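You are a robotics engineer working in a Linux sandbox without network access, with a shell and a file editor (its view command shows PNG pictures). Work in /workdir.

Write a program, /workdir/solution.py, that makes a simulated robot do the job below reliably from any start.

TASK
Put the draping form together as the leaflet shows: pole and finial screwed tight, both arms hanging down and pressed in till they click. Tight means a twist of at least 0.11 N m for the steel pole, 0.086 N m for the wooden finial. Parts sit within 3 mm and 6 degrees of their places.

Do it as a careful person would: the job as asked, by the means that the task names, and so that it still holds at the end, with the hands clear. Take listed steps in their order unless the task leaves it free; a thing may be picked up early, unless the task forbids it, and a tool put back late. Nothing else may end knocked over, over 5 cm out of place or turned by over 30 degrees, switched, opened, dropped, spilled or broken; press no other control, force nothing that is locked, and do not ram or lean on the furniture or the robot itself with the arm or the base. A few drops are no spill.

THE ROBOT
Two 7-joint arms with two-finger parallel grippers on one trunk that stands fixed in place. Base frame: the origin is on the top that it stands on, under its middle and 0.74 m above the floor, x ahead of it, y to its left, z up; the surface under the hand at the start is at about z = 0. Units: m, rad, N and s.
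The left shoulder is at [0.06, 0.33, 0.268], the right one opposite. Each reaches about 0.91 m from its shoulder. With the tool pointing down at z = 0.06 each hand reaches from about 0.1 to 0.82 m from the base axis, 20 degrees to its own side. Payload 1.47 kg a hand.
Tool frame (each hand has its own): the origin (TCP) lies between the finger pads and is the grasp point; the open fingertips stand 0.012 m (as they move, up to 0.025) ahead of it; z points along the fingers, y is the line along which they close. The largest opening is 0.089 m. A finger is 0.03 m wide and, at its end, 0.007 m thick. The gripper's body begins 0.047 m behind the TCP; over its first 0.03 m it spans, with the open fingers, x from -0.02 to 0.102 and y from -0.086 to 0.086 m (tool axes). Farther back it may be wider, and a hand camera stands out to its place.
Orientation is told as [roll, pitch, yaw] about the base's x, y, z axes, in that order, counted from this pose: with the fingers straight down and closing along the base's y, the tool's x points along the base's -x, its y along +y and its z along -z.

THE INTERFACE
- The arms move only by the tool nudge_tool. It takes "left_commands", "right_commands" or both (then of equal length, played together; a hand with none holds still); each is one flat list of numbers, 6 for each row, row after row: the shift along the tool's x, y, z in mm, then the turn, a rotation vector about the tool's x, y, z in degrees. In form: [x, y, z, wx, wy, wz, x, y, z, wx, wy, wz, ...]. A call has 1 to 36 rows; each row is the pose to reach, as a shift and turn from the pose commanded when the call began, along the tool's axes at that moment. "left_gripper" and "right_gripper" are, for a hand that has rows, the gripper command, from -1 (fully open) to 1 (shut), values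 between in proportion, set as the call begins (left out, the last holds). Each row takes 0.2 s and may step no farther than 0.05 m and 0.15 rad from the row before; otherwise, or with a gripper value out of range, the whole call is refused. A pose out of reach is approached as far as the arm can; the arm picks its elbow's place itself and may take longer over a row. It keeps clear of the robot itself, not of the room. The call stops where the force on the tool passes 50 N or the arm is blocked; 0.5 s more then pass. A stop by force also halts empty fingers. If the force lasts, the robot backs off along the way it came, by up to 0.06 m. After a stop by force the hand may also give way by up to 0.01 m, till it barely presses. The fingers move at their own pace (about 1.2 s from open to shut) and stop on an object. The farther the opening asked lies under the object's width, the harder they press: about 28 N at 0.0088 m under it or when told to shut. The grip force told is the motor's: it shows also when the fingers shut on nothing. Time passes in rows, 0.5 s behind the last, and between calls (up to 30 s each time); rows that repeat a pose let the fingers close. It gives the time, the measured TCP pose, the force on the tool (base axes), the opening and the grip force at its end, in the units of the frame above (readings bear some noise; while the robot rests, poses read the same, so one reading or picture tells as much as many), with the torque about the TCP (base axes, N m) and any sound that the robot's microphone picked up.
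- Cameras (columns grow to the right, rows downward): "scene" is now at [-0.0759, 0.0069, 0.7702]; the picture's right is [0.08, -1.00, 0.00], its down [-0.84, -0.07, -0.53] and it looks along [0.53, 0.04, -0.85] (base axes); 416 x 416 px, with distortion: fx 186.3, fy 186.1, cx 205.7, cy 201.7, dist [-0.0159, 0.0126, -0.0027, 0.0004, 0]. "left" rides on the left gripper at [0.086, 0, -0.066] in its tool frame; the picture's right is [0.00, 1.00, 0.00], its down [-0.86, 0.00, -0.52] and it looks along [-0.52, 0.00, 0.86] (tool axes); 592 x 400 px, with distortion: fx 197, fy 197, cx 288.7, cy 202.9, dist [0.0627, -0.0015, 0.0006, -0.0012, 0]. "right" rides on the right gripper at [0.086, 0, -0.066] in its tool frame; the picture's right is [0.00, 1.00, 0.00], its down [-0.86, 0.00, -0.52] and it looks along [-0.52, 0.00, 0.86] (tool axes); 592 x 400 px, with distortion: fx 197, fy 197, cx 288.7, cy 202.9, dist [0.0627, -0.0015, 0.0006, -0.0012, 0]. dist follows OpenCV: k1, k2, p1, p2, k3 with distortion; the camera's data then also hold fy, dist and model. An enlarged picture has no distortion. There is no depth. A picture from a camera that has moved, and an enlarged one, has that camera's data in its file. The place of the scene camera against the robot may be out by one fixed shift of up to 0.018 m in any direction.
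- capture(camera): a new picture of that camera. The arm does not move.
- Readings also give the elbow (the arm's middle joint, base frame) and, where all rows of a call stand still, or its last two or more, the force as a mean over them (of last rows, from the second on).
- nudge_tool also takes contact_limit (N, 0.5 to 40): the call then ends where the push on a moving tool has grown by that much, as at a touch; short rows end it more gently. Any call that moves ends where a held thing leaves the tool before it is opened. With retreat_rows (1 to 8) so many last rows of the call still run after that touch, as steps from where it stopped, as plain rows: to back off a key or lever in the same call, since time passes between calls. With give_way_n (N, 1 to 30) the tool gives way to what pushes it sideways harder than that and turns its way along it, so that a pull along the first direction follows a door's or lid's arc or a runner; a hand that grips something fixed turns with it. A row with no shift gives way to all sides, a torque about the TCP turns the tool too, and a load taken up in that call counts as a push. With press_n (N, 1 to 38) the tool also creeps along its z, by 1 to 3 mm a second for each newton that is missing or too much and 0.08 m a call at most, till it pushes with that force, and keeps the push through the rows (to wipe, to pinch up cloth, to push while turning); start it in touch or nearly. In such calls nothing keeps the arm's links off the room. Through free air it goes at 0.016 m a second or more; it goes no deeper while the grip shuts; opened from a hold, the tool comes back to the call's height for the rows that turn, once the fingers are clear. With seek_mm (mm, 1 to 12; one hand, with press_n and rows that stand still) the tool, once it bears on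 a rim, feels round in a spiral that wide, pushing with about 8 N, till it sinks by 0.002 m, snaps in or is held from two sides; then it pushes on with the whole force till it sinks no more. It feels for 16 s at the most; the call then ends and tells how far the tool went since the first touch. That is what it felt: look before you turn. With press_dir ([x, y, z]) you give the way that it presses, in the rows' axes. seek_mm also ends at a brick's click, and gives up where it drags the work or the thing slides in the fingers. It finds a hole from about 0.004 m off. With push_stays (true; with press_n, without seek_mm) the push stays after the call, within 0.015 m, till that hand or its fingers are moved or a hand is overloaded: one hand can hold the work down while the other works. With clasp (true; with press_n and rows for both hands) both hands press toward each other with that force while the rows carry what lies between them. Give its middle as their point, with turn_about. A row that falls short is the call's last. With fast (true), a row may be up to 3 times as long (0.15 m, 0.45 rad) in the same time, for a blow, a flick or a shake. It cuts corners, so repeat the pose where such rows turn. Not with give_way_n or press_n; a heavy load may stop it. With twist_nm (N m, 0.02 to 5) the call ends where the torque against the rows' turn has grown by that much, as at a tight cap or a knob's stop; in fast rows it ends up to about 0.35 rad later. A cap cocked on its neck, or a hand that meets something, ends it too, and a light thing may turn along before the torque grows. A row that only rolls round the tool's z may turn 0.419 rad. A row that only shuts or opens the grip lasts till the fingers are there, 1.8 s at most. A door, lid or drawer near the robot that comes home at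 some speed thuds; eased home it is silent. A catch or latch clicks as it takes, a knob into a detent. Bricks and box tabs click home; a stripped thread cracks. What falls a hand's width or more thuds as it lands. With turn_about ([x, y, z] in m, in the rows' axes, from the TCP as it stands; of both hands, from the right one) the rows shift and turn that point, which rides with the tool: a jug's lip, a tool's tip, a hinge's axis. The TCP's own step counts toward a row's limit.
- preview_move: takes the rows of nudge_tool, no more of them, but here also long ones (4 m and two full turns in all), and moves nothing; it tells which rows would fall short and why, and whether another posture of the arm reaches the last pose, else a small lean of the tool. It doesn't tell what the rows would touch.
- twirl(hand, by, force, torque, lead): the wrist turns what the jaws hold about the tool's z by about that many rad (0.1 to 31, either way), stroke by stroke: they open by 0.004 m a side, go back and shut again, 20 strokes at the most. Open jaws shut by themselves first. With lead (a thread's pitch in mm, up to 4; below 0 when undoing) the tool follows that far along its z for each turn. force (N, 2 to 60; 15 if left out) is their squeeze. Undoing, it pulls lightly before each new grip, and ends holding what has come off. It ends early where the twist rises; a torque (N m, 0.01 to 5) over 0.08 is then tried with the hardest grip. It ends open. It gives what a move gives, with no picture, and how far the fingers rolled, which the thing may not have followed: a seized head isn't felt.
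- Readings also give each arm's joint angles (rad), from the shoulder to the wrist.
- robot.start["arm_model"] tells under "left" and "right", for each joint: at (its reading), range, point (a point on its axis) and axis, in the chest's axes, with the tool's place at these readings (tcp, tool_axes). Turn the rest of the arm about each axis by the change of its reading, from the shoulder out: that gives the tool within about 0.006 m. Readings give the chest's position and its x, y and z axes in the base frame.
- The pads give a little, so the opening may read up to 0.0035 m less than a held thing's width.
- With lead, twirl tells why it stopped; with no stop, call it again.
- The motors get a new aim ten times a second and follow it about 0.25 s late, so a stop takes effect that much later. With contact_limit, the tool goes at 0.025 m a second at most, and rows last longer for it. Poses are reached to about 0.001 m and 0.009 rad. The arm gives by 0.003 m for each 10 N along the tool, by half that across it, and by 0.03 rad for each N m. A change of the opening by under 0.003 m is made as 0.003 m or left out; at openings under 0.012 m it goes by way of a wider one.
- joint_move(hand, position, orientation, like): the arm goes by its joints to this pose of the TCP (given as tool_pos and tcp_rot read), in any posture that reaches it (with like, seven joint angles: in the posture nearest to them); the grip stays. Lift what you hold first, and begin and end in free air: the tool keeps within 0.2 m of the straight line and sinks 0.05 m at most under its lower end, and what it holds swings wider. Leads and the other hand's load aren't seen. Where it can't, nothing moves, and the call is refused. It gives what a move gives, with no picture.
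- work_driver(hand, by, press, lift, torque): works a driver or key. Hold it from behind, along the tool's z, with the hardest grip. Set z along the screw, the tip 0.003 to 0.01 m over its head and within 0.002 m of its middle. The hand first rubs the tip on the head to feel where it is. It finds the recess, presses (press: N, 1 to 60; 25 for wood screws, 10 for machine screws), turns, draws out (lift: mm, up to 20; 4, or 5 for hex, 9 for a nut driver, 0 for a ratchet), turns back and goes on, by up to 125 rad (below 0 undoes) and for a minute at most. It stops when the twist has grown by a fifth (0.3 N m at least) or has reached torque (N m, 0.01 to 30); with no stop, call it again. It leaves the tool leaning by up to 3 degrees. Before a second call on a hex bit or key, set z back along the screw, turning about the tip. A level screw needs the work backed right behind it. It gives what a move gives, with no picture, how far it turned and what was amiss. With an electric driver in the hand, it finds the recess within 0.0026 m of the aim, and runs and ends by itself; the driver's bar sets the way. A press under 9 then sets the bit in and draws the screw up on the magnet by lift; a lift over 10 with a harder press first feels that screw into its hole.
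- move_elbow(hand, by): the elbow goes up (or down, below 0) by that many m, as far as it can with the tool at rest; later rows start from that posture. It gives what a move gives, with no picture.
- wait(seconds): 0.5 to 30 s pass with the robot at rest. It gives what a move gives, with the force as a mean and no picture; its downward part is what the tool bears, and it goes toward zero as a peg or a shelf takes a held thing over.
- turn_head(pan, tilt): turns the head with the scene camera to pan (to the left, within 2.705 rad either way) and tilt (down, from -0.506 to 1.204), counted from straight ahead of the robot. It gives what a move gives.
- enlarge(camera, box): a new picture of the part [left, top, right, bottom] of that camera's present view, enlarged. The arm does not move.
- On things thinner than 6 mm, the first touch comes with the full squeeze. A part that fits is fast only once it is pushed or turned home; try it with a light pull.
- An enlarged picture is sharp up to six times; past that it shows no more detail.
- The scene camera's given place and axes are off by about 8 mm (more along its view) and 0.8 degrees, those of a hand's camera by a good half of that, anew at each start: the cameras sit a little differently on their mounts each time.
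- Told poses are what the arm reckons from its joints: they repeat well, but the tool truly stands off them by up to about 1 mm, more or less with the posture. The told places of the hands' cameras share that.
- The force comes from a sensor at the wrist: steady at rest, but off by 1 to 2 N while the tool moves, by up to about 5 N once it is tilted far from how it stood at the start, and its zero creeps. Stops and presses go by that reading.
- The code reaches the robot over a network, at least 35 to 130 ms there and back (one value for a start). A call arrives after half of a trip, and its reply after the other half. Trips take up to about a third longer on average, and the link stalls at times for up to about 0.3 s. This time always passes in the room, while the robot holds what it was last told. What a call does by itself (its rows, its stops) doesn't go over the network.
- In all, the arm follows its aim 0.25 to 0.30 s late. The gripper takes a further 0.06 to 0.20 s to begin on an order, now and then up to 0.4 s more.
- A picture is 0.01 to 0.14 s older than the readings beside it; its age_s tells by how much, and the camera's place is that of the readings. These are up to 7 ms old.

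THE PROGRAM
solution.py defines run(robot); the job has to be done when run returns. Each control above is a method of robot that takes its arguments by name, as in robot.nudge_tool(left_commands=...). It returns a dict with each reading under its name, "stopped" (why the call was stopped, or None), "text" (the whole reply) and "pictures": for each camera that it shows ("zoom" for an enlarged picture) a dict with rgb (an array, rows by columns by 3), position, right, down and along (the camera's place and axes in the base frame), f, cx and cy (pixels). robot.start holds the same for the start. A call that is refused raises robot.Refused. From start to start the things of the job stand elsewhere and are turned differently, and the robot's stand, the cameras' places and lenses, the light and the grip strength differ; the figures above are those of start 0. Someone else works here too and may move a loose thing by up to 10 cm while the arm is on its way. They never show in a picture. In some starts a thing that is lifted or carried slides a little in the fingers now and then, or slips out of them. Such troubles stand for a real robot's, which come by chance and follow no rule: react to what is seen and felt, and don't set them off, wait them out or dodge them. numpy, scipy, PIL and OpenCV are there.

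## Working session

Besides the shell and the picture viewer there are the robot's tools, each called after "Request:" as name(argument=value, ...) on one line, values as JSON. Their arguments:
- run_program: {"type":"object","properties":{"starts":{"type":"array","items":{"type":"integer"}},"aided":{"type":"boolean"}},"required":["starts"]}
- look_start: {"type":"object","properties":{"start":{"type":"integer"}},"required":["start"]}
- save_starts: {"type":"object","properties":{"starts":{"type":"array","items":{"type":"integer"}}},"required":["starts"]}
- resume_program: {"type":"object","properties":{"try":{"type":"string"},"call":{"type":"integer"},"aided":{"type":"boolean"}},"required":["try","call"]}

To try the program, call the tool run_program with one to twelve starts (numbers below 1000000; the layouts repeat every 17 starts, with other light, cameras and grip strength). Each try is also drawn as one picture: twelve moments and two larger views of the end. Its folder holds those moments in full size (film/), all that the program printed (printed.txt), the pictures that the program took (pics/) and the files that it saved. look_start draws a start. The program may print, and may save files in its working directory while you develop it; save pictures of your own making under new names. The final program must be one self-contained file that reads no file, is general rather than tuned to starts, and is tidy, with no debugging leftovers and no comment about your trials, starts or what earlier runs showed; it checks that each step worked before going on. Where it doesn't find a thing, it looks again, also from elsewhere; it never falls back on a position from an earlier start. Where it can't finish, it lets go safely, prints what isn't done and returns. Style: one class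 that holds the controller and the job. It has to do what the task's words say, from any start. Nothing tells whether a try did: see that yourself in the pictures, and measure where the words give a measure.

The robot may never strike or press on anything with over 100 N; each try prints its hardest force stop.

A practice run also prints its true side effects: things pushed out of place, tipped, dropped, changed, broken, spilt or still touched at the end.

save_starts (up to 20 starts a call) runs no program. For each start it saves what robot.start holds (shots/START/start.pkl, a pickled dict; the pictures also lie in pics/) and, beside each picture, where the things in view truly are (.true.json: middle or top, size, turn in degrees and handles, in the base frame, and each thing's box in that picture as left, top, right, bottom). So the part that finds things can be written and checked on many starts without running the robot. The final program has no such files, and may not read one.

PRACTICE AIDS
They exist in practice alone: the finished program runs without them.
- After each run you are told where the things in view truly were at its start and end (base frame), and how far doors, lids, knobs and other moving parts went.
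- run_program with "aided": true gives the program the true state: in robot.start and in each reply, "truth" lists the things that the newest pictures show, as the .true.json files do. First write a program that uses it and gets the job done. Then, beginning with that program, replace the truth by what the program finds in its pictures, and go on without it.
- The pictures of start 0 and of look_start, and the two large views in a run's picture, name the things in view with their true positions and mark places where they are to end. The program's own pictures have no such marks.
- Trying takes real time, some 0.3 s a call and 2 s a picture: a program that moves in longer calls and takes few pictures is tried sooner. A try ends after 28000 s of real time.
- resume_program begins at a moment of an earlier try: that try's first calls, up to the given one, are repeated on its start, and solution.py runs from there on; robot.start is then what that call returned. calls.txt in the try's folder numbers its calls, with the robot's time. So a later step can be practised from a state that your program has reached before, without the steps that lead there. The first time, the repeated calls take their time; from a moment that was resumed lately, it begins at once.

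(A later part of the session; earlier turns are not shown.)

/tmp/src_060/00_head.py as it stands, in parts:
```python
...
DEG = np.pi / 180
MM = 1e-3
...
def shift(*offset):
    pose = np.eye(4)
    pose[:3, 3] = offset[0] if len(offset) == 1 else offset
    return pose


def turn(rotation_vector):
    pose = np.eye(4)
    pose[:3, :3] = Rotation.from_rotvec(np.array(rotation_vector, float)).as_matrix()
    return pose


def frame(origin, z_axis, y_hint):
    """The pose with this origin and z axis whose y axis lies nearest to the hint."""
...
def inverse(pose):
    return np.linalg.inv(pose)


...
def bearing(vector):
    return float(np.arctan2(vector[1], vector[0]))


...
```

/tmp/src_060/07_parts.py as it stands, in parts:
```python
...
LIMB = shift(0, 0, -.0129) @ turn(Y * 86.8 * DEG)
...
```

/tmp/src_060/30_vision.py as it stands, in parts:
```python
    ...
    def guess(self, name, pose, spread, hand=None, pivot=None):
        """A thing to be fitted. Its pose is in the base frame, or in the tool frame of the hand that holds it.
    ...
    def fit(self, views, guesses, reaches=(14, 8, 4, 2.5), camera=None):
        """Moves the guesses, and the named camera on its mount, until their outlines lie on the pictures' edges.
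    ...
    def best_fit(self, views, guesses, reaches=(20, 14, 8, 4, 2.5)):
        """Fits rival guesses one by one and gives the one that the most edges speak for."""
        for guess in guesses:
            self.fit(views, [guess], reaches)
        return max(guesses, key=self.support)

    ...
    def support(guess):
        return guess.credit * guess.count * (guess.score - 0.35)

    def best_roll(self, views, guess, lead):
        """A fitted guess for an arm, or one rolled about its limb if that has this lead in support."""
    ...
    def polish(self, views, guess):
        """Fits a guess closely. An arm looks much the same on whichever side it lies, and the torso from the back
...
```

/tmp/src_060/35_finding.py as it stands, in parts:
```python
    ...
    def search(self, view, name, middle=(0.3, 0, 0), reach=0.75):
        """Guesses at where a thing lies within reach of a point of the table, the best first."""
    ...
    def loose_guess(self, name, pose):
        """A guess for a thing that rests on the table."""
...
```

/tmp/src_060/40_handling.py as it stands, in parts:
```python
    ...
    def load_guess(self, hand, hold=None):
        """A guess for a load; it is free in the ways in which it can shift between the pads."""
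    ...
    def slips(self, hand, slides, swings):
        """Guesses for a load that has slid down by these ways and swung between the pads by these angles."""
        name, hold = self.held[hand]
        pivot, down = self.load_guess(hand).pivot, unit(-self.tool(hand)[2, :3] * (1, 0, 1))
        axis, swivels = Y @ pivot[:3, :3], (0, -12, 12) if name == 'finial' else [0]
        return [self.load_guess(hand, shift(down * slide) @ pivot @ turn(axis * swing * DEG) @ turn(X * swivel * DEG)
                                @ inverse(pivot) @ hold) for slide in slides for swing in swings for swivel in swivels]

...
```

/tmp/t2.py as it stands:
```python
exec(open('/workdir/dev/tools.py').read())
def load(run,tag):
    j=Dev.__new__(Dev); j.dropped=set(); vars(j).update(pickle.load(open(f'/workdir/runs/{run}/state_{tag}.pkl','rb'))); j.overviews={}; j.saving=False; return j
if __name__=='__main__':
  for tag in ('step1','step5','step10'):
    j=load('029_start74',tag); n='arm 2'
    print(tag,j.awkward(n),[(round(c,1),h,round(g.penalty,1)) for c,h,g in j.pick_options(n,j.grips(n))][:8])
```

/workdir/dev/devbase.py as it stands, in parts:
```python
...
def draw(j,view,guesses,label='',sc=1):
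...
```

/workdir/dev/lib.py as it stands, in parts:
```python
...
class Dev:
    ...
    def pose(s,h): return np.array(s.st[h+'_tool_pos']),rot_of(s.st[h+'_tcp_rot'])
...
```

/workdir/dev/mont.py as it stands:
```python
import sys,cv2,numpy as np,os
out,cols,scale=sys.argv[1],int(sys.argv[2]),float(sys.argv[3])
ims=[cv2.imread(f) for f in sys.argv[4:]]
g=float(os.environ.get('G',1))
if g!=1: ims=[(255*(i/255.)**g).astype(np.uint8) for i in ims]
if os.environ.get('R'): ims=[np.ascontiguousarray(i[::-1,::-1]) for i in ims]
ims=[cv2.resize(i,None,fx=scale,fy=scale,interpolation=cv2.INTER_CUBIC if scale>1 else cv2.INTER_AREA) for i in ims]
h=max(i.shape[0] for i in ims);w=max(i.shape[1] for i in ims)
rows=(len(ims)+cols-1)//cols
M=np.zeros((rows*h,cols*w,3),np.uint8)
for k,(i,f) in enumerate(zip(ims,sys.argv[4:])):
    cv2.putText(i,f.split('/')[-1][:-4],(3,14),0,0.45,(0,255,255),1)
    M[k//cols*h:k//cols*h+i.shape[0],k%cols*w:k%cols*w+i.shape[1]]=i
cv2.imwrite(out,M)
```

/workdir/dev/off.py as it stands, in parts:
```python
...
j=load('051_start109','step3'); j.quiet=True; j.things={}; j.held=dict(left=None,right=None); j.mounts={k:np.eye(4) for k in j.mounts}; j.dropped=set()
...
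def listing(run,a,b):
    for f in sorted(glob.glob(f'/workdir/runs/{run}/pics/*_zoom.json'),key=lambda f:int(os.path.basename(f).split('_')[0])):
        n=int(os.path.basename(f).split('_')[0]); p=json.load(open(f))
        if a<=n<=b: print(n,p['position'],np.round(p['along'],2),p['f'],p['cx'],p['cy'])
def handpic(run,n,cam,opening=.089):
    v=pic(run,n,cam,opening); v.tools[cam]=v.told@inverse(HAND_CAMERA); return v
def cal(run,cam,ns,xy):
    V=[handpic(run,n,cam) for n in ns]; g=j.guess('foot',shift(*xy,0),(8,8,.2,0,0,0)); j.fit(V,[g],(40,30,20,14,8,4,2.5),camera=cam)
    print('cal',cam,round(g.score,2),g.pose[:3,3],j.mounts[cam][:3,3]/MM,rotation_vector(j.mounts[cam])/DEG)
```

```bash
cd /workdir; cat > dev/t13.py <<'E'
exec(open('dev/off.py').read())
listing('060_start122',740,1010)
E
python3 - < dev/t13.py | cut -c1-120; sed -n '760,900p' runs/060_start122/calls.txt | awk '{printf "%s:%s ", $1, substr($4,1,5)}'
```

```text
745 [0.4928, -0.0501, 0.3735] [-0.96  0.26 -0.09] 1174.9 276.3 195.7
749 [0.3934, -0.1522, 0.3546] [-0.78  0.53  0.35] 228.9 287.8 223.0
775 [0.39, -0.1612, 0.3529] [-0.74  0.57  0.36] 228.8 291.4 222.9
776 [0.3869, 0.1361, 0.2708] [-0.48 -0.71  0.52] 228.9 276.4 223.0
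780 [-0.075, -0.0002, 0.7708] [ 0.54 -0.   -0.84] 414.8 410.9 212.1
781 [-0.075, -0.0002, 0.7708] [ 0.54 -0.   -0.84] 414.5 203.5 212.1
782 [-0.075, -0.0002, 0.7708] [ 0.54 -0.   -0.84] 415.1 -3.8 212.1
785 [0.5322, -0.3266, 0.2046] [-0.5   0.5  -0.71] 297.9 291.5 200.1
788 [0.4454, -0.0213, 0.2041] [-0.18 -0.68 -0.71] 454.4 289.2 200.4
793 [0.2745, 0.0309, 0.5726] [-0.09 -0.52 -0.85] 582.1 274.8 321.8
800 [0.2683, -0.1401, 0.5744] [-0.05  0.5  -0.86] 581.8 277.6 316.1
805 [0.4827, -0.1809, 0.1689] [-0.51 -0.09 -0.86] 344.1 285.4 253.6
807 [0.4826, -0.1816, 0.1288] [-0.51 -0.09 -0.85] 286.3 281.7 225.5
813 [0.4831, -0.1817, 0.169] [-0.51 -0.09 -0.86] 235.8 277.9 202.8
818 [0.5403, -0.0619, 0.4738] [ 0.01  0.67 -0.75] 235.2 282.3 204.3
822 [0.607, 0.0417, 0.5746] [-0.33 -0.21 -0.92] 866.2 272.6 214.3
826 [0.4301, 0.0682, 0.3739] [ 0.84 -0.43  0.33] 228.9 284.1 223.0
836 [-0.075, -0.0001, 0.7708] [ 0.54 -0.   -0.84] 414.8 410.9 212.1
837 [-0.075, -0.0001, 0.7708] [ 0.54 -0.   -0.84] 414.5 203.5 212.1
838 [-0.075, -0.0001, 0.7708] [ 0.54 -0.   -0.84] 415.1 -3.8 212.1
843 [0.5517, -0.2553, 0.4305] [ 0.52  0.22 -0.83] 239.7 271.2 200.7
847 [0.635, -0.1582, 0.5198] [-0.16 -0.41 -0.9 ] 866.2 270.6 214.3
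852 [0.5695, -0.1993, 0.5279] [ 0.38  0.67 -0.64] 239.0 280.5 202.2
856 [0.5272, -0.0684, 0.6922] [ 0.33 -0.27 -0.9 ] 1174.9 273.3 219.7
863 [0.5973, -0.0272, 0.3766] [ 0.05 -0.65  0.76] 228.9 299.2 223.0
877 [0.4638, -0.1955, 0.1172] [ 0.45 -0.28 -0.85] 239.6 280.0 200.6
878 [0.4637, -0.1955, 0.117] [ 0.45 -0.28 -0.85] 228.5 281.4 200.6
879 [0.4634, -0.1953, 0.1164] [ 0.45 -0.28 -0.85] 228.8 284.2 182.2
883 [0.4612, -0.1942, 0.172] [ 0.45 -0.28 -0.85] 312.2 285.0 211.2
888 [-0.0751, -0.0001, 0.7708] [ 0.54 -0.   -0.84] 414.8 410.9 212.1
889 [-0.075, -0.0001, 0.7708] [ 0.54 -0.   -0.84] 414.5 203.5 212.1
890 [-0.075, -0.0002, 0.7708] [ 0.54 -0.   -0.84] 415.1 -3.8 212.1
893 [0.5537, -0.3159, 0.2949] [-0.07  0.25 -0.97] 297.9 292.1 200.1
896 [0.5223, -0.0479, 0.2039] [-0.   -0.71 -0.71] 454.4 290.3 200.4
900 [0.4679, -0.2032, 0.169] [ 0.44 -0.27 -0.86] 345.6 290.8 254.7
902 [0.4676, -0.2049, 0.1292] [ 0.44 -0.27 -0.86] 287.2 290.9 224.9
907 [0.4671, -0.2049, 0.1694] [ 0.44 -0.27 -0.86] 237.0 289.9 201.6
912 [0.5009, -0.3769, 0.2316] [-0.42  0.9  -0.09] 237.7 285.5 202.2
916 [0.5986, -0.2459, 0.3372] [-0.7  -0.32 -0.64] 866.2 270.6 214.3
921 [0.3922, -0.1804, 0.2544] [ 0.62 -0.77 -0.15] 228.9 284.1 223.0
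940 [-0.075, -0.0002, 0.7708] [ 0.54 -0.   -0.84] 414.8 410.9 212.1
941 [-0.075, -0.0002, 0.7708] [ 0.54 -0.   -0.84] 414.5 203.5 212.1
942 [-0.075, -0.0002, 0.7708] [ 0.54 -0.   -0.84] 415.1 -3.8 212.1
946 [0.4956, -0.2918, 0.3562] [ 0.03  0.65 -0.76] 235.8 277.5 200.7
947 [0.4956, -0.2918, 0.3562] [ 0.03  0.65 -0.76] 228.6 278.7 200.6
948 [0.4956, -0.2918, 0.3562] [ 0.03  0.65 -0.76] 238.3 278.2 200.7
952 [0.5752, -0.1678, 0.511] [-0.3  -0.26 -0.92] 1182.4 273.1 216.8
957 [0.3784, -0.1918, 0.4755] [ 0.22  0.55 -0.81] 239.0 286.9 201.2
961 [0.3228, -0.0547, 0.6192] [ 0.32 -0.32 -0.89] 1174.9 270.2 219.7
965 [0.4805, -0.0629, 0.323] [-0.6  -0.45  0.66] 228.9 283.2 223.0
970 [0.4585, -0.0952, 0.3325] [-0.6  -0.45  0.66] 229.1 261.6 223.0
971 [0.3719, -0.2549, 0.5052] [ 0.22  0.55 -0.81] 368.2 288.8 252.5
976 [0.3367, 0.1615, 0.2679] [-0.31 -0.8   0.51] 229.1 261.2 223.0
985 [0.3025, 0.0902, 0.5377] [-0.11 -0.41 -0.91] 450.4 303.1 109.1
988 [0.3025, 0.0902, 0.5377] [-0.11 -0.41 -0.91] 1028.2 278.7 261.0
994 [0.1069, 0.1085, 0.3734] [ 0.86 -0.5  -0.09] 1174.9 220.2 201.7
998 [0.1069, 0.1085, 0.3734] [ 0.86 -0.5  -0.09] 1174.9 252.7 201.7
1005 [0.3904, -0.0983, 0.5225] [-0.72  0.23 -0.66] 433.1 288.6 94.0
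760:joint 761:joint 762:nudge 763:enlar 764:joint 765:joint 766:nudge 767:enlar 768:joint 769:joint 770:nudge 771:enlar 772:nudge 773:nudge 774:nudge 775:nudge 776:joint 777:joint 778:joint 779:joint 780:captu 781:enlar 782:enlar 783:enlar 784:nudge 785:joint 786:joint 787:nudge 788:enlar 789:joint 790:joint 791:nudge 792:enlar 793:joint 794:joint 795:joint 796:nudge 797:enlar 798:joint 799:joint 800:nudge 801:enlar 802:joint 803:joint 804:joint 805:joint 806:joint 807:nudge 808:enlar 809:nudge 810:nudge 811:nudge 812:nudge 813:nudge 814:nudge 815:nudge 816:nudge 817:joint 818:joint 819:joint 820:joint 821:nudge 822:enlar 823:enlar 824:enlar 825:nudge 826:nudge 827:nudge 828:enlar 829:joint 830:joint 831:captu 832:enlar 833:enlar 834:enlar 835:joint 836:nudge 837:enlar 838:joint 839:nudge 840:enlar 841:nudge 842:joint 843:nudge 844:enlar 845:nudge 846:enlar 847:nudge 848:nudge 849:nudge 850:nudge 851:enlar 852:nudge 853:joint 854:joint 855:nudge 856:enlar 857:joint 858:joint 859:nudge 860:enlar 861:joint 862:joint 863:joint 864:nudge 865:enlar 866:nudge 867:nudge 868:nudge 869:nudge 870:joint 871:joint 872:joint 873:joint 874:nudge 875:nudge 876:nudge 877:nudge 878:nudge 879:captu 880:enlar 881:enlar 882:enlar 883:nudge 884:joint 885:nudge 886:enlar 887:enlar 888:enlar 889:joint 890:joint 891:nudge 892:enlar 893:joint 894:joint 895:joint 896:nudge 897:enlar 898:joint 899:joint 900:nudge 
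```

```bash
cd /workdir; P=runs/060_start122/pics; python3 dev/mont.py /tmp/a.png 4 0.75 $P/807_zoom.png $P/813_zoom.png $P/818_zoom.png $P/822_zoom.png $P/826_zoom.png $P/843_zoom.png $P/847_zoom.png $P/852_zoom.png $P/856_zoom.png $P/863_zoom.png $P/877_zoom.png $P/883_zoom.png $P/907_zoom.png $P/916_zoom.png $P/921_zoom.png $P/946_zoom.png
```

```text
(no output)
```

View /tmp/a.png

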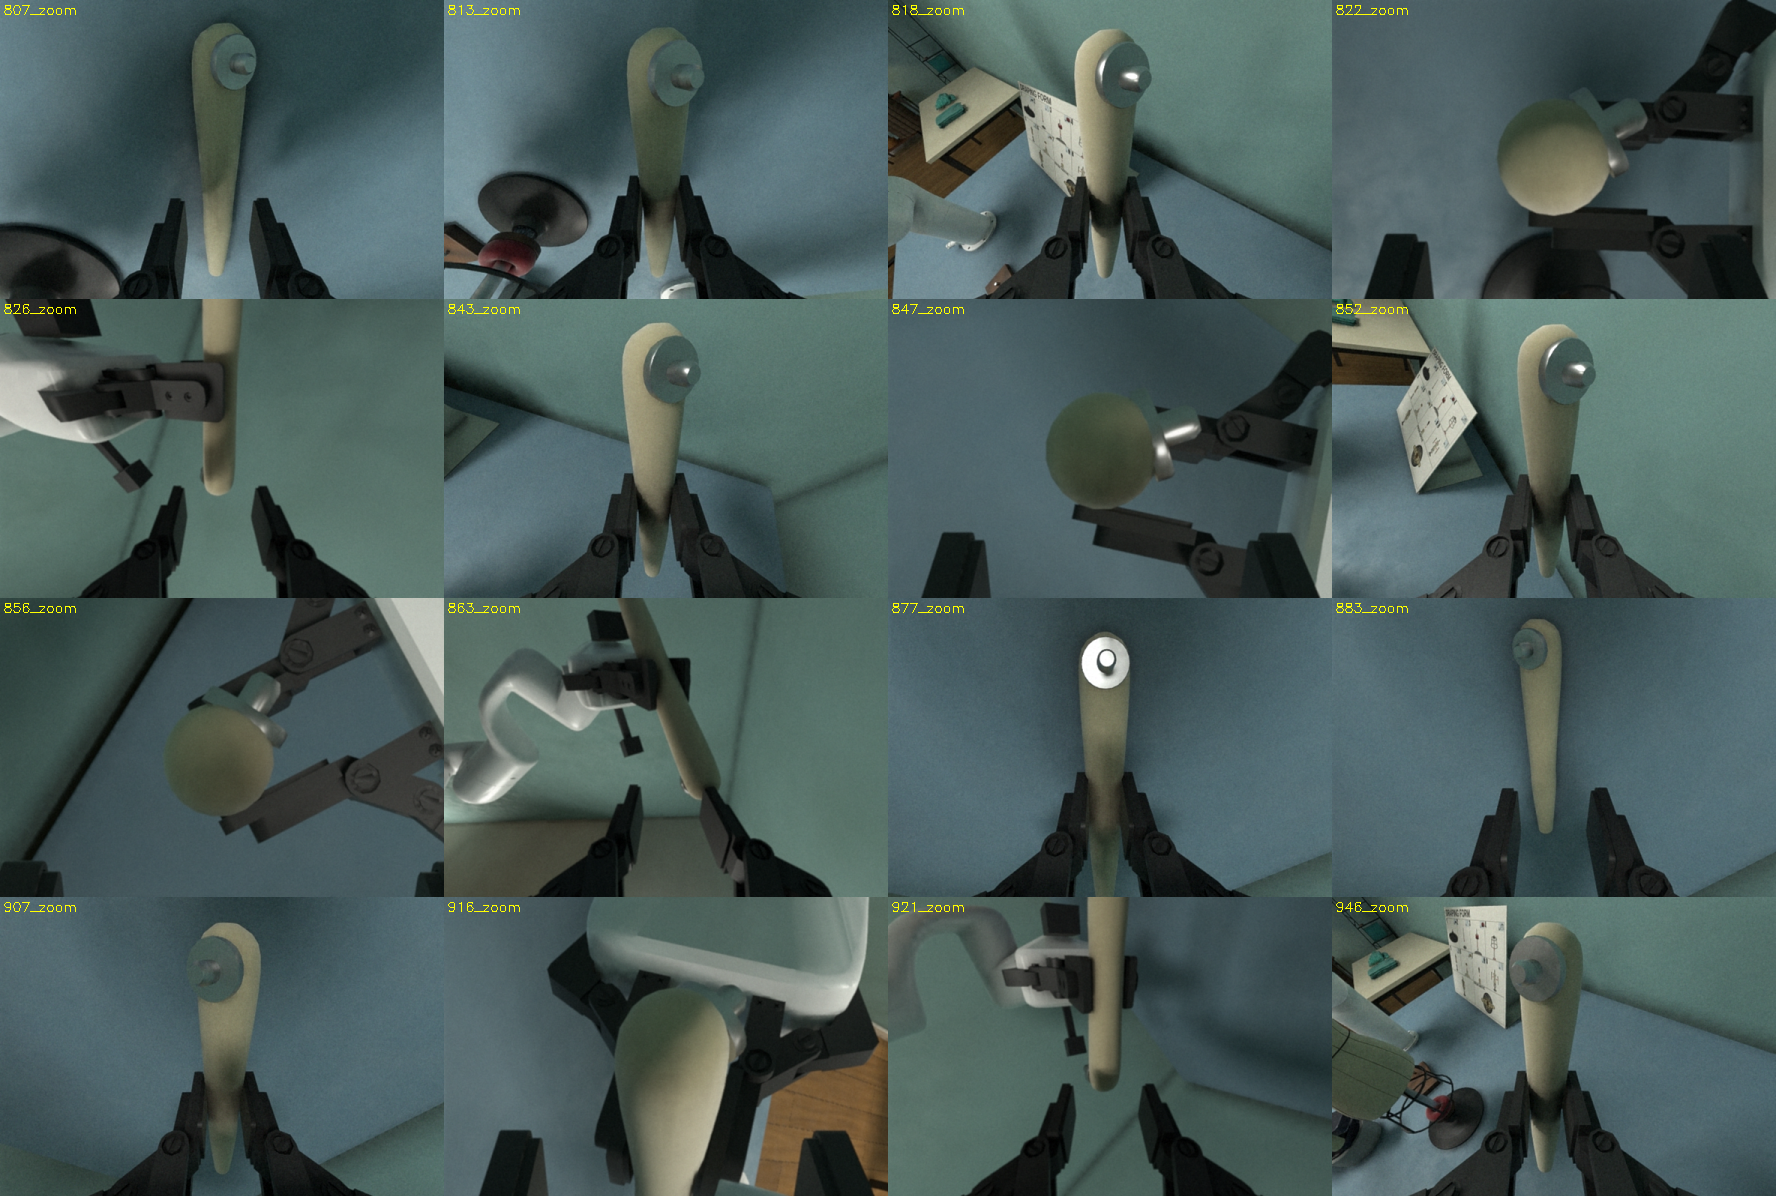

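```bash
cd /workdir; cat > dev/t13.py <<'E'
exec(open('dev/off.py').read())
listing('060_start122',15,110)
E
python3 - < dev/t13.py | cut -c1-120; cat /tmp/t2.py | head -40
```

```text
15 [-0.075, -0.0002, 0.7708] [ 0.54 -0.   -0.84] 627.1 62.1 308.7
16 [-0.075, -0.0002, 0.7708] [ 0.54 -0.   -0.84] 623.4 62.7 94.7
17 [-0.075, -0.0002, 0.7708] [ 0.54 -0.   -0.84] 625.6 -216.3 307.9
18 [-0.075, -0.0002, 0.7708] [ 0.54 -0.   -0.84] 623.7 -215.0 94.5
21 [0.2857, -0.3218, 0.4502] [-0.    0.5  -0.87] 647.8 294.5 202.3
26 [0.2657, 0.3262, 0.4772] [-0.12 -0.45 -0.88] 434.9 294.6 200.4
30 [0.2595, 0.3537, 0.479] [-0.02 -0.07 -1.  ] 387.8 294.7 199.4
34 [0.3841, 0.3462, 0.4776] [ 0.13 -0.45 -0.88] 434.9 294.6 200.4
39 [0.2748, -0.2782, 0.5188] [-0.14  0.24 -0.96] 434.9 296.7 200.4
43 [0.4501, -0.2833, 0.4784] [ 0.    0.07 -1.  ] 389.5 295.5 198.5
50 [0.2096, -0.0466, 0.2542] [ 0.22 -0.04 -0.97] 603.9 294.5 200.7
53 [0.198, -0.1342, 0.2381] [ 0.27  0.32 -0.91] 603.9 294.5 200.7
58 [0.3407, -0.1221, 0.2374] [-0.32  0.27 -0.91] 599.2 294.5 202.2
63 [0.3287, 0.0218, 0.2371] [-0.27 -0.32 -0.91] 603.9 294.5 200.7
66 [0.2876, 0.0834, 0.147] [-0.13 -0.73 -0.67] 478.6 294.6 199.3
71 [0.1304, -0.1047, 0.1473] [ 0.69  0.25 -0.67] 478.6 294.6 199.3
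76 [0.3175, -0.1025, 0.1526] [-0.36  0.3  -0.88] 380.5 295.5 199.4
85 [0.2086, -0.0359, 0.2536] [ 0.21 -0.08 -0.97] 603.9 294.5 197.6
92 [0.2949, -0.0965, 0.2539] [-0.14  0.17 -0.98] 599.2 296.0 199.1
96 [0.3019, -0.0894, 0.254] [-0.17  0.14 -0.98] 603.9 294.5 197.6
100 [0.3257, 0.0233, 0.2367] [-0.27 -0.33 -0.91] 603.9 296.0 200.7
104 [0.2849, 0.0845, 0.1463] [-0.13 -0.73 -0.67] 478.6 294.6 199.3
108 [0.2847, -0.194, 0.1468] [-0.13  0.73 -0.67] 478.6 294.6 199.3
exec(open('/workdir/dev/tools.py').read())
def load(run,tag):
    j=Dev.__new__(Dev); j.dropped=set(); vars(j).update(pickle.load(open(f'/workdir/runs/{run}/state_{tag}.pkl','rb'))); j.overviews={}; j.saving=False; return j
if __name__=='__main__':
  for tag in ('step1','step5','step10'):
    j=load('029_start74',tag); n='arm 2'
    print(tag,j.awkward(n),[(round(c,1),h,round(g.penalty,1)) for c,h,g in j.pick_options(n,j.grips(n))][:8])
```

```bash
cd /workdir; cat > dev/t14.py <<'E'
exec(open('dev/off.py').read())
R='060_start122'
cal(R,'left',(50,53,58,63,66,71,76),(.262,-.056)); cal(R,'right',(85,92,96,100,104,108),(.262,-.056))
j.on_table=lambda s,m=0: np.ones(len(s),bool)
def roll(pose): return round(bearing((pose@LIMB)[2,:2]*(-1,1))/DEG)
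for ns,mid,up in (((788,805,807),(.40,-.19,0),813),((896,900,902),(.52,-.24,0),907)):
    V=[handpic(R,n,'right',.035) for n in ns]
    G=j.search(V[1],'arm 2',mid,.12); g=G[0]; print('search',[(round(x.merit,2),roll(x.pose)) for x in G[:4]])
    g0=g
    turns=[(LIMB @ turn(Z * (side * DEG - roll(g.pose)*DEG)) @ inverse(LIMB),side) for side in (-90, -40, -25, 25, 40, 90)]
    for ch,side in turns:
        r=j.loose_guess('arm 2',g0.pose); r.pose=r.pose@ch; j.fit(V[1:],[r],(30,20,14,8,4,2.5)); print(side,roll(r.pose),round(r.score,2),round(r.worst,2),r.count,round(j.support(r)))
    g=j.polish(V[1:],j.loose_guess('arm 2',g.pose)); print(g.score,g.worst,g.count,roll(g.pose))
    ims=[draw(j,V[1],[g],'table'),draw(j,V[2],[g],'table')]
    v=handpic(R,up,'right',.0215); grasp=shift(0,0,-.075)@v.tools['right']; hold=inverse(grasp)@g.pose
    print('hold limb',(hold@LIMB)[:3].round(3))
    j.tool=lambda h: v.tools[h]
    j.held['right']='arm 2',hold
    G=j.slips('right',(0,.004),[0]); b=j.best_fit([v],G); print([(round(x.score,2),x.count) for x in G],roll(v.tools['right']@b.pose)); ims.append(draw(j,v,[j.load_guess('right')],'prior')); ims.append(draw(j,v,[b],'fit'))
    j.held['right']=None
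    cv2.imwrite('/tmp/a%d.png'%up,np.vstack([np.hstack(ims[:2]),np.hstack(ims[2:])]))
pickle.dump(j.mounts,open('/tmp/m122.pkl','wb'))
E
python3 - < dev/t14.py; python3 dev/mont.py /tmp/a.png 2 0.8 /tmp/a813.png /tmp/a907.png
```

```text
cal left 0.86 [ 0.2594 -0.0557  0.0001] [-4.002   2.8094 -2.0332] [-0.0759 -0.0966  0.0194]
cal right 0.87 [ 0.2589 -0.0567 -0.0002] [-3.5522  1.2741  2.8551] [ 0.2193 -0.006   0.2137]
search [(np.float64(0.79), 31), (np.float64(0.59), -27), (np.float64(0.4), 31), (np.float64(0.37), -37)]
-90 -89 0.78 0.75 327 140
-40 -45 0.71 0.68 374 135
-25 -26 0.67 0.66 386 125
25 32 0.87 0.84 381 200
40 32 0.87 0.84 381 199
90 120 0.84 0.82 330 163
0.8794565645889366 0.8476698545976823 381 32
hold limb [[ 0.031 -0.021  0.999  0.074]
 [-0.529 -0.849 -0.001  0.001]
 [ 0.848 -0.529 -0.038  0.013]]
[(np.float64(0.83), 157), (np.float64(0.81), 154)] 31
search [(np.float64(0.82), -24), (np.float64(0.68), 46), (np.float64(0.34), -32), (np.float64(0.32), -31)]
-90 -103 0.88 0.87 319 169
-40 -24 0.87 0.86 391 202
-25 -24 0.86 0.86 391 201
25 24 0.71 0.67 390 142
40 55 0.72 0.69 370 135
90 85 0.82 0.78 328 153
0.8668191444899076 0.8617898580396358 390 -24
hold limb [[ 0.036  0.011  0.999  0.074]
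 [ 0.4   -0.916 -0.004 -0.001]
 [ 0.916  0.4   -0.038  0.014]]
[(np.float64(0.76), 167), (np.float64(0.64), 165)] -25
```

View /tmp/a.png

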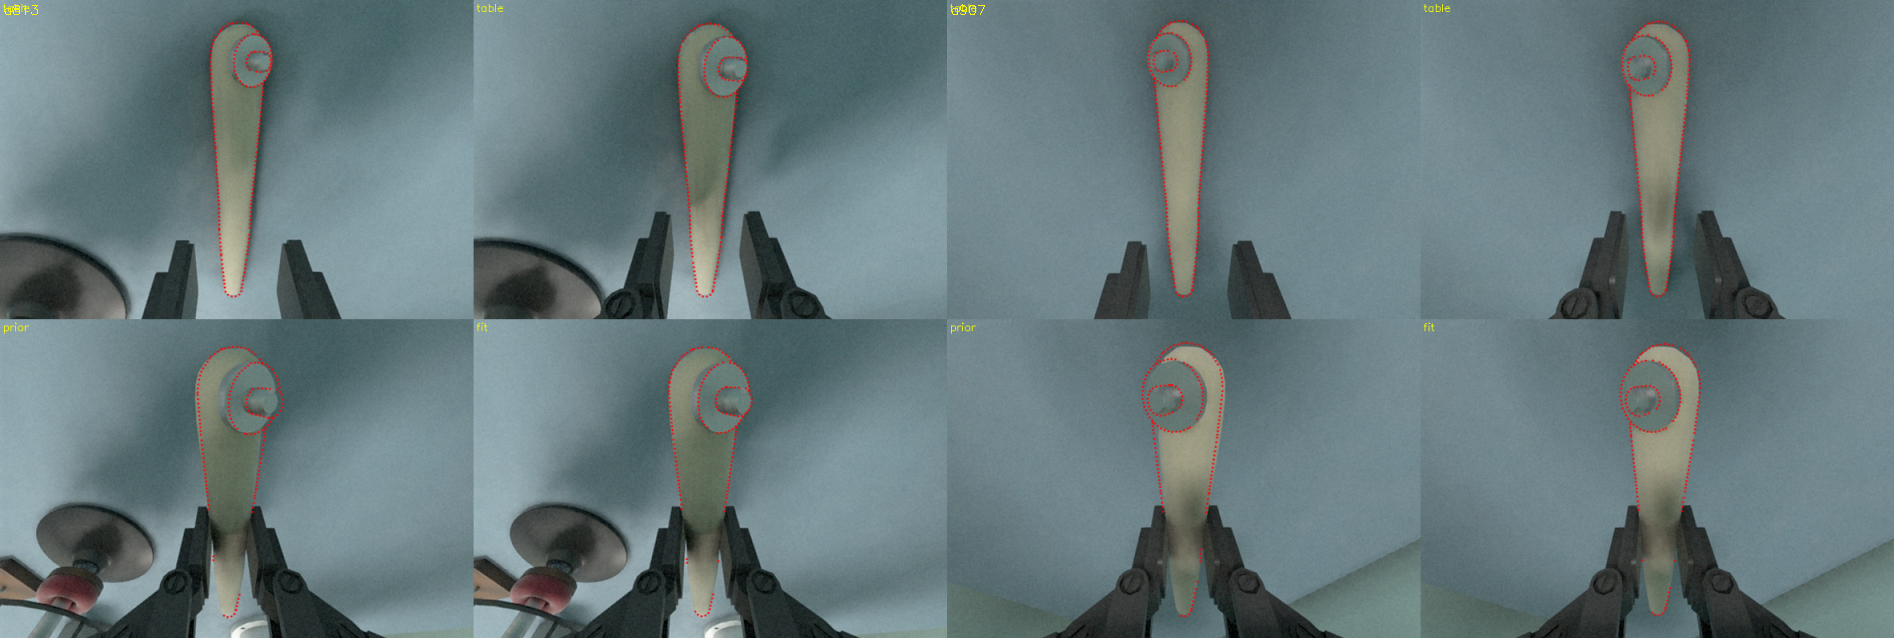

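```bash
cd /workdir; cat > dev/t15.py <<'E'
exec(open('dev/off.py').read())
R='060_start122'
j.mounts=pickle.load(open('/tmp/m122.pkl','rb'))
def mk(roll):
    return frame((.074,0,.013),(1,0,-.038),(0,-1,0))@turn(Z*roll*DEG)@inverse(LIMB)
def rl(hold): return round(bearing((hold@LIMB)[[2,1],0]*(1,-1))/DEG)
ims=[]
for own,peg,r0 in ((818,822,31),(843,847,31),(852,856,31),(912,916,-25),(946,952,-25),(957,961,-25)):
    v=handpic(R,own,'right',.0215); T=v.tools['right']
    j.tool=lambda h: T
    j.held['right']='arm 2',mk(r0)
    b=j.best_fit([v],j.slips('right',(0,.004),[0])); j.held['right']='arm 2',b.pose
    w=handpic(R,peg,'left',.046); w.tools['right']=T; w.openings['right']=.0215
    limb=T@b.pose@LIMB
    g=j.best_fit([w],[j.guess('arm 2',T@b.pose,(2,2,.3,1,1,3),pivot=limb)],(30,20,14,8,4,2.5))
    ims.append(draw(j,w,[g],'first'))
    s=j.best_roll([w],g,6)
    ims.append(draw(j,w,[s],'roll'))
    print(own,round(b.score,2),b.count,rl(b.pose),'| first',round(g.score,2),g.count,round(j.support(g)),rl(inverse(T)@g.pose),'| roll',round(s.score,2),s.count,round(j.support(s)),rl(inverse(T)@s.pose))
    j.held['right']=None
cv2.imwrite('/tmp/a.png',cv2.resize(np.vstack([np.hstack(ims[i:i+4]) for i in (0,4,8)]),None,fx=.8,fy=.8,interpolation=cv2.INTER_AREA))
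E
python3 - < dev/t15.py
```

```text
818 0.82 154 32 | first 0.48 127 17 31 | roll 0.62 128 35 59
843 0.88 154 32 | first 0.66 133 41 31 | roll 0.66 133 41 31
852 0.83 158 32 | first 0.57 128 29 31 | roll 0.57 128 29 31
912 0.87 165 -30 | first 0.57 150 32 -31 | roll 0.62 155 42 -31
946 0.9 166 -30 | first 0.69 133 45 -29 | roll 0.69 133 45 -29
957 0.94 162 -30 | first 0.72 118 44 -30 | roll 0.72 118 44 -30
```

View /tmp/a.png

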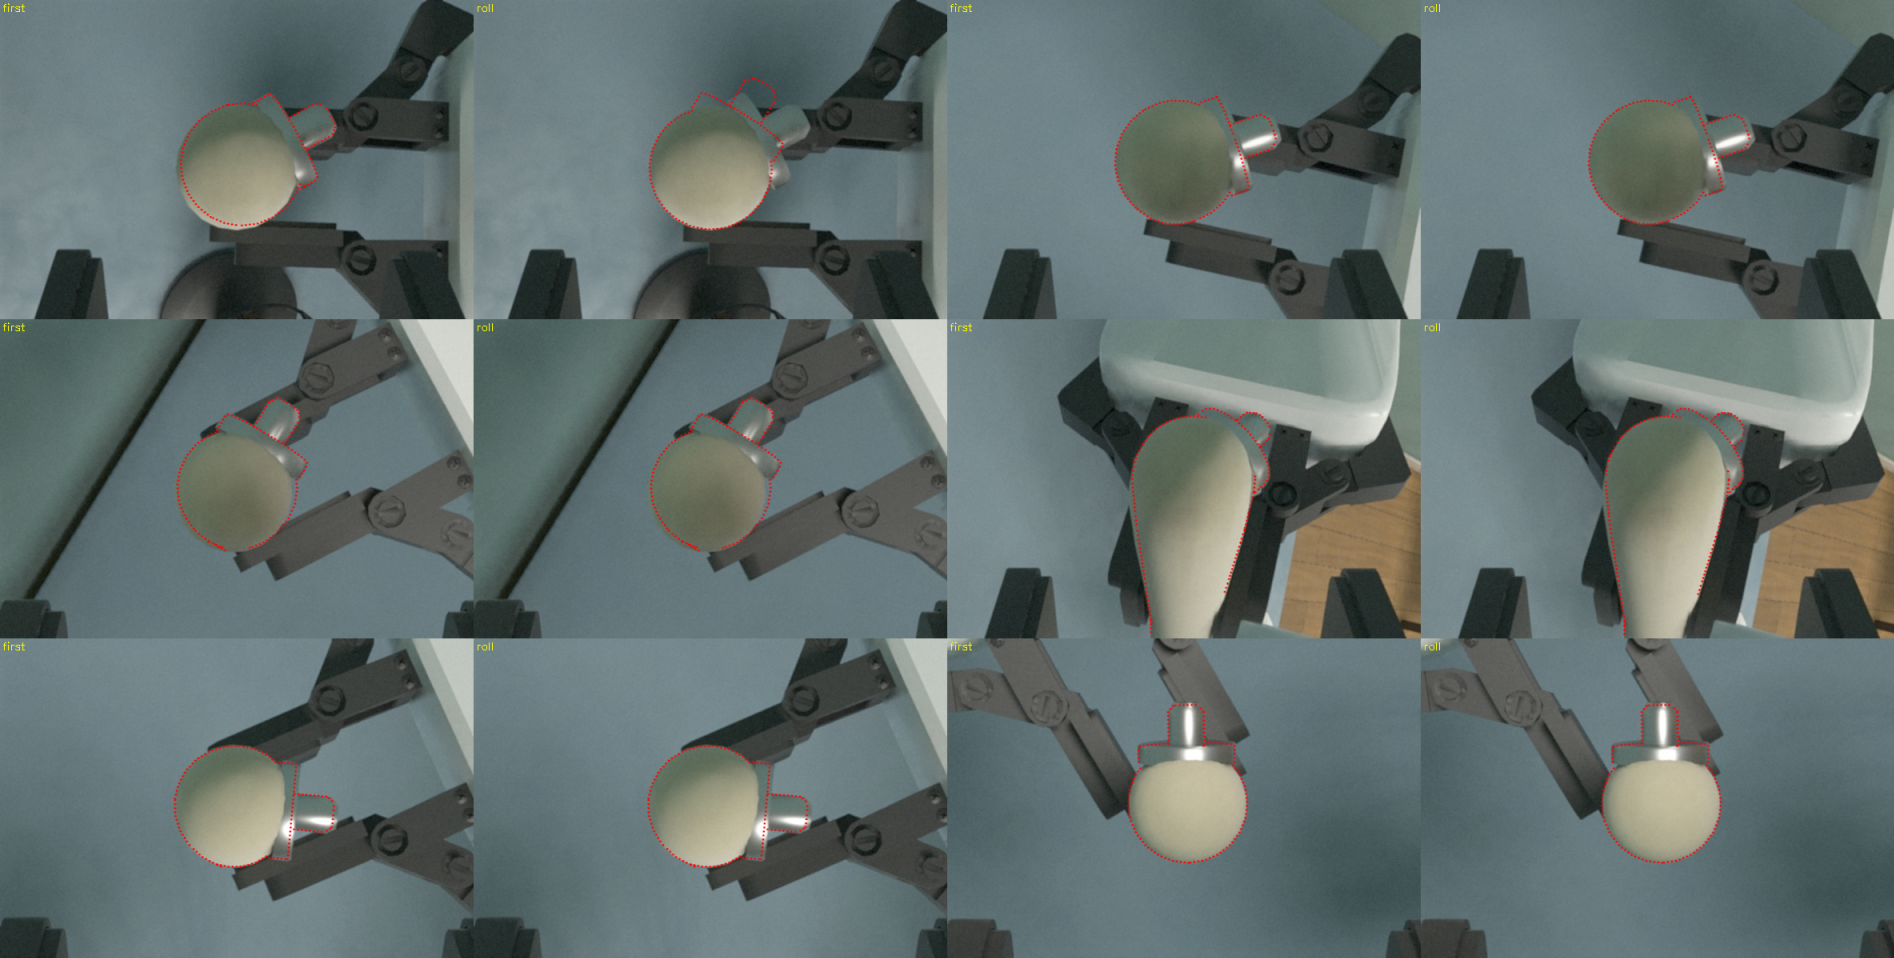

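```bash
cd /workdir; cat > dev/t16.py <<'E'
exec(open('dev/off.py').read())
R='060_start122'
j.mounts=pickle.load(open('/tmp/m122.pkl','rb'))
def mk(roll):
    return frame((.074,0,.013),(1,0,-.038),(0,-1,0))@turn(Z*roll*DEG)@inverse(LIMB)
def rl(hold): return round(bearing((hold@LIMB)[[2,1],0]*(1,-1))/DEG)
ims=[]
for own,tk,r0 in ((818,826,31),(852,863,31),(912,921,-30),(957,965,-30)):
    v=handpic(R,own,'right',.0215); T=v.tools['right']
    j.tool=lambda h: T
    j.held['right']='arm 2',mk(r0)
    b=j.best_fit([v],j.slips('right',(0,.004),[0])); j.held['right']='arm 2',b.pose
    w=handpic(R,tk,'left',.046); w.tools['right']=T; w.openings['right']=.0215
    rel=inverse(T@b.pose@LIMB)@w.tools['left']
    print(own,'taker y axis in limb frame',rel[:3,1].round(2),'roll err',round(np.degrees(np.arctan(rel[0,1]/rel[1,1]))),'z',rel[:3,2].round(2),'pos',(rel[:3,3]/MM).round(1))
    ims.append(draw(j,w,[j.guess('arm 2',T@b.pose,(2,2,.3,1,1,3))],'prior'))
    j.held['right']=None
cv2.imwrite('/tmp/a.png',np.vstack([np.hstack(ims[i:i+2]) for i in (0,2)]))
E
python3 - < dev/t16.py
```

```text
818 taker y axis in limb frame [ 0.65 -0.76  0.  ] roll err -40 z [-0.76 -0.64  0.05] pos [44.6 36.4 -6.5]
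852 taker y axis in limb frame [-0.01 -1.    0.01] roll err 1 z [-1.    0.01  0.03] pos [65.5 -8.2 -6.7]
912 taker y axis in limb frame [ 0.8 -0.6 -0. ] roll err -53 z [-0.6  -0.8   0.06] pos [36.4 46.5 -6.7]
957 taker y axis in limb frame [ 0.02 -1.    0.  ] roll err -1 z [-1.   -0.02  0.06] pos [59.5  2.3 -6.3]
```

View /tmp/a.png

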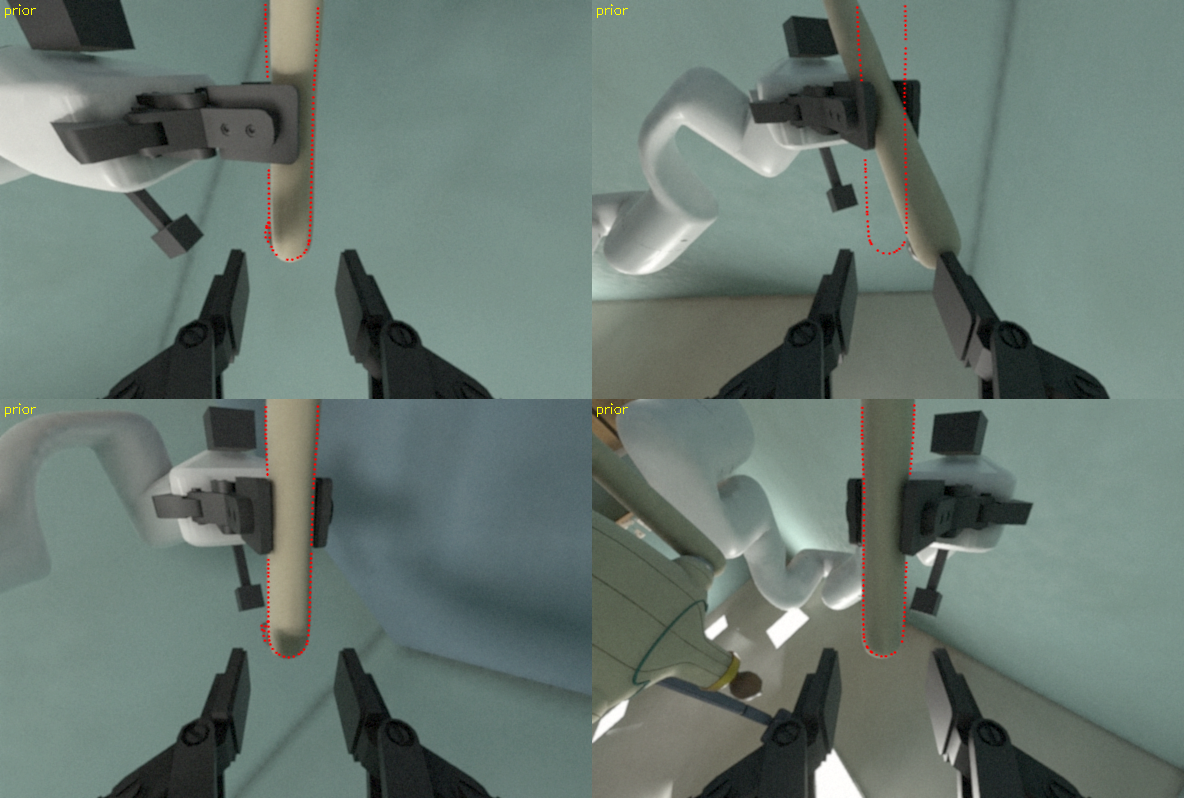

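```bash
cd /workdir; cat > dev/t17.py <<'E'
exec(open('dev/off.py').read())
R='060_start121'
j.mounts,hold=pickle.load(open('/tmp/h121.pkl','rb'))
j.on_table=lambda s,m=0: np.ones(len(s),bool)
listing(R,815,870)
V=[handpic(R,n,'right',.035) for n in (822,843,845)]
g=j.search(V[0],'arm 2',(.408,-.308,0),.12)[0]; g=j.polish(V[1:],j.loose_guess('arm 2',g.pose)); print(g.score,g.worst,g.count,'yaw',bearing((g.pose@LIMB)[:3,2])/DEG,(g.pose@LIMB)[:3,3])
ims=[]
for n in (843,845,851):
    v=handpic(R,n,'right',.035); T=v.tools['right']; print(n,T[:3,3].round(4),'y axis',T[:3,1].round(3),'yaw',bearing(np.cross(T[:3,1],Z))/DEG,'z',T[:3,2].round(3))
    ims.append(draw(j,v,[g],str(n)))
cv2.imwrite('/tmp/a.png',np.hstack(ims))
E
python3 - < dev/t17.py; grep -h "taker sees" runs/*/log.txt | awk '{print $6}' | sort -n | tr '\n' ' '
```

```text
815 [-0.0751, -0.0, 0.7707] [ 0.54  0.   -0.84] 347.0 -2.2 174.1
818 [0.3728, -0.1806, 0.2465] [ 0.12 -0.48 -0.87] 303.3 294.0 200.9
822 [0.4525, -0.4874, 0.2037] [-0.19  0.68 -0.71] 464.8 295.7 202.7
827 [0.4246, 0.0557, 0.5721] [-0.16 -0.5  -0.85] 577.8 284.6 322.4
837 [0.3708, -0.112, 0.5727] [ 0.15  0.49 -0.86] 573.8 286.2 317.2
843 [0.5031, -0.2669, 0.1358] [-0.73 -0.28 -0.63] 319.7 291.2 311.5
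845 [0.5087, -0.2617, 0.0957] [-0.72 -0.3  -0.62] 289.2 290.4 276.8
851 [0.5066, -0.2615, 0.1357] [-0.72 -0.3  -0.62] 278.3 286.4 233.1
852 [0.5066, -0.2616, 0.1357] [-0.72 -0.3  -0.62] 228.9 288.7 223.0
853 [0.5065, -0.2616, 0.1356] [-0.72 -0.3  -0.62] 255.5 276.6 157.0
858 [0.5466, -0.3539, 0.2484] [0.3  0.69 0.66] 252.4 276.4 159.9
859 [0.5466, -0.3539, 0.2484] [0.3  0.69 0.66] 228.8 278.6 182.2
860 [0.5466, -0.3539, 0.2483] [0.3  0.69 0.66] 228.9 268.1 182.2
864 [0.6824, -0.0987, 0.5231] [-0.35 -0.68 -0.64] 1174.9 284.8 184.2
869 [0.291, -0.3706, 0.3654] [-0.04  0.94  0.33] 228.8 283.2 182.2
870 [0.291, -0.3707, 0.3654] [-0.04  0.94  0.33] 228.8 283.2 182.2
0.8069250008562088 0.7325273372534639 392 yaw 18.756991132846643 [ 0.479  -0.2794  0.0145]
843 [ 0.4064 -0.3037  0.1033] y axis [ 0.355 -0.935  0.002] yaw -159.20810864185418 z [-0.32  -0.124 -0.939]
845 [ 0.4129 -0.301   0.0635] y axis [ 0.379 -0.925  0.003] yaw -157.74289177262307 z [-0.319 -0.133 -0.938]
851 [ 0.4112 -0.3017  0.1035] y axis [ 0.387 -0.922  0.003] yaw -157.20881654212948 z [-0.318 -0.136 -0.938]
0.3108 0.3644 0.5895 0.6236 0.6536 0.69 0.6901 0.7093 0.7128 0.7334 0.7438 0.7568 0.7569 0.7599 0.7687 0.7778 0.7808 0.7912 0.7917 0.7973 0.7977 0.8009 0.8096 0.8104 0.8245 0.8286 0.8298 0.8315 0.8404 0.841 0.8434 0.8468 0.8493 0.853 0.8597 0.866 0.8661 0.8697 0.8774 0.88 0.8804 0.884 0.8894 0.8942 0.8947 0.8986 0.8989 0.9032 0.9155 0.9217 0.9244 0.9255 0.9271 0.9296 0.9308 0.9325 0.9368 0.9391 0.9425 0.9451 0.9491 0.9565 0.9583 0.9612 0.965 0.9674 0.9677 0.968 0.9684 0.9684 0.9713 0.9718 0.9723 0.975 0.9778 0.978 0.978 0.978 0.9783 0.9785 0.9787 0.9794 0.9866 0.9888 0.9888 0.989 0.9894 0.9895 0.9897 1 1 1 1 1 151 
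```

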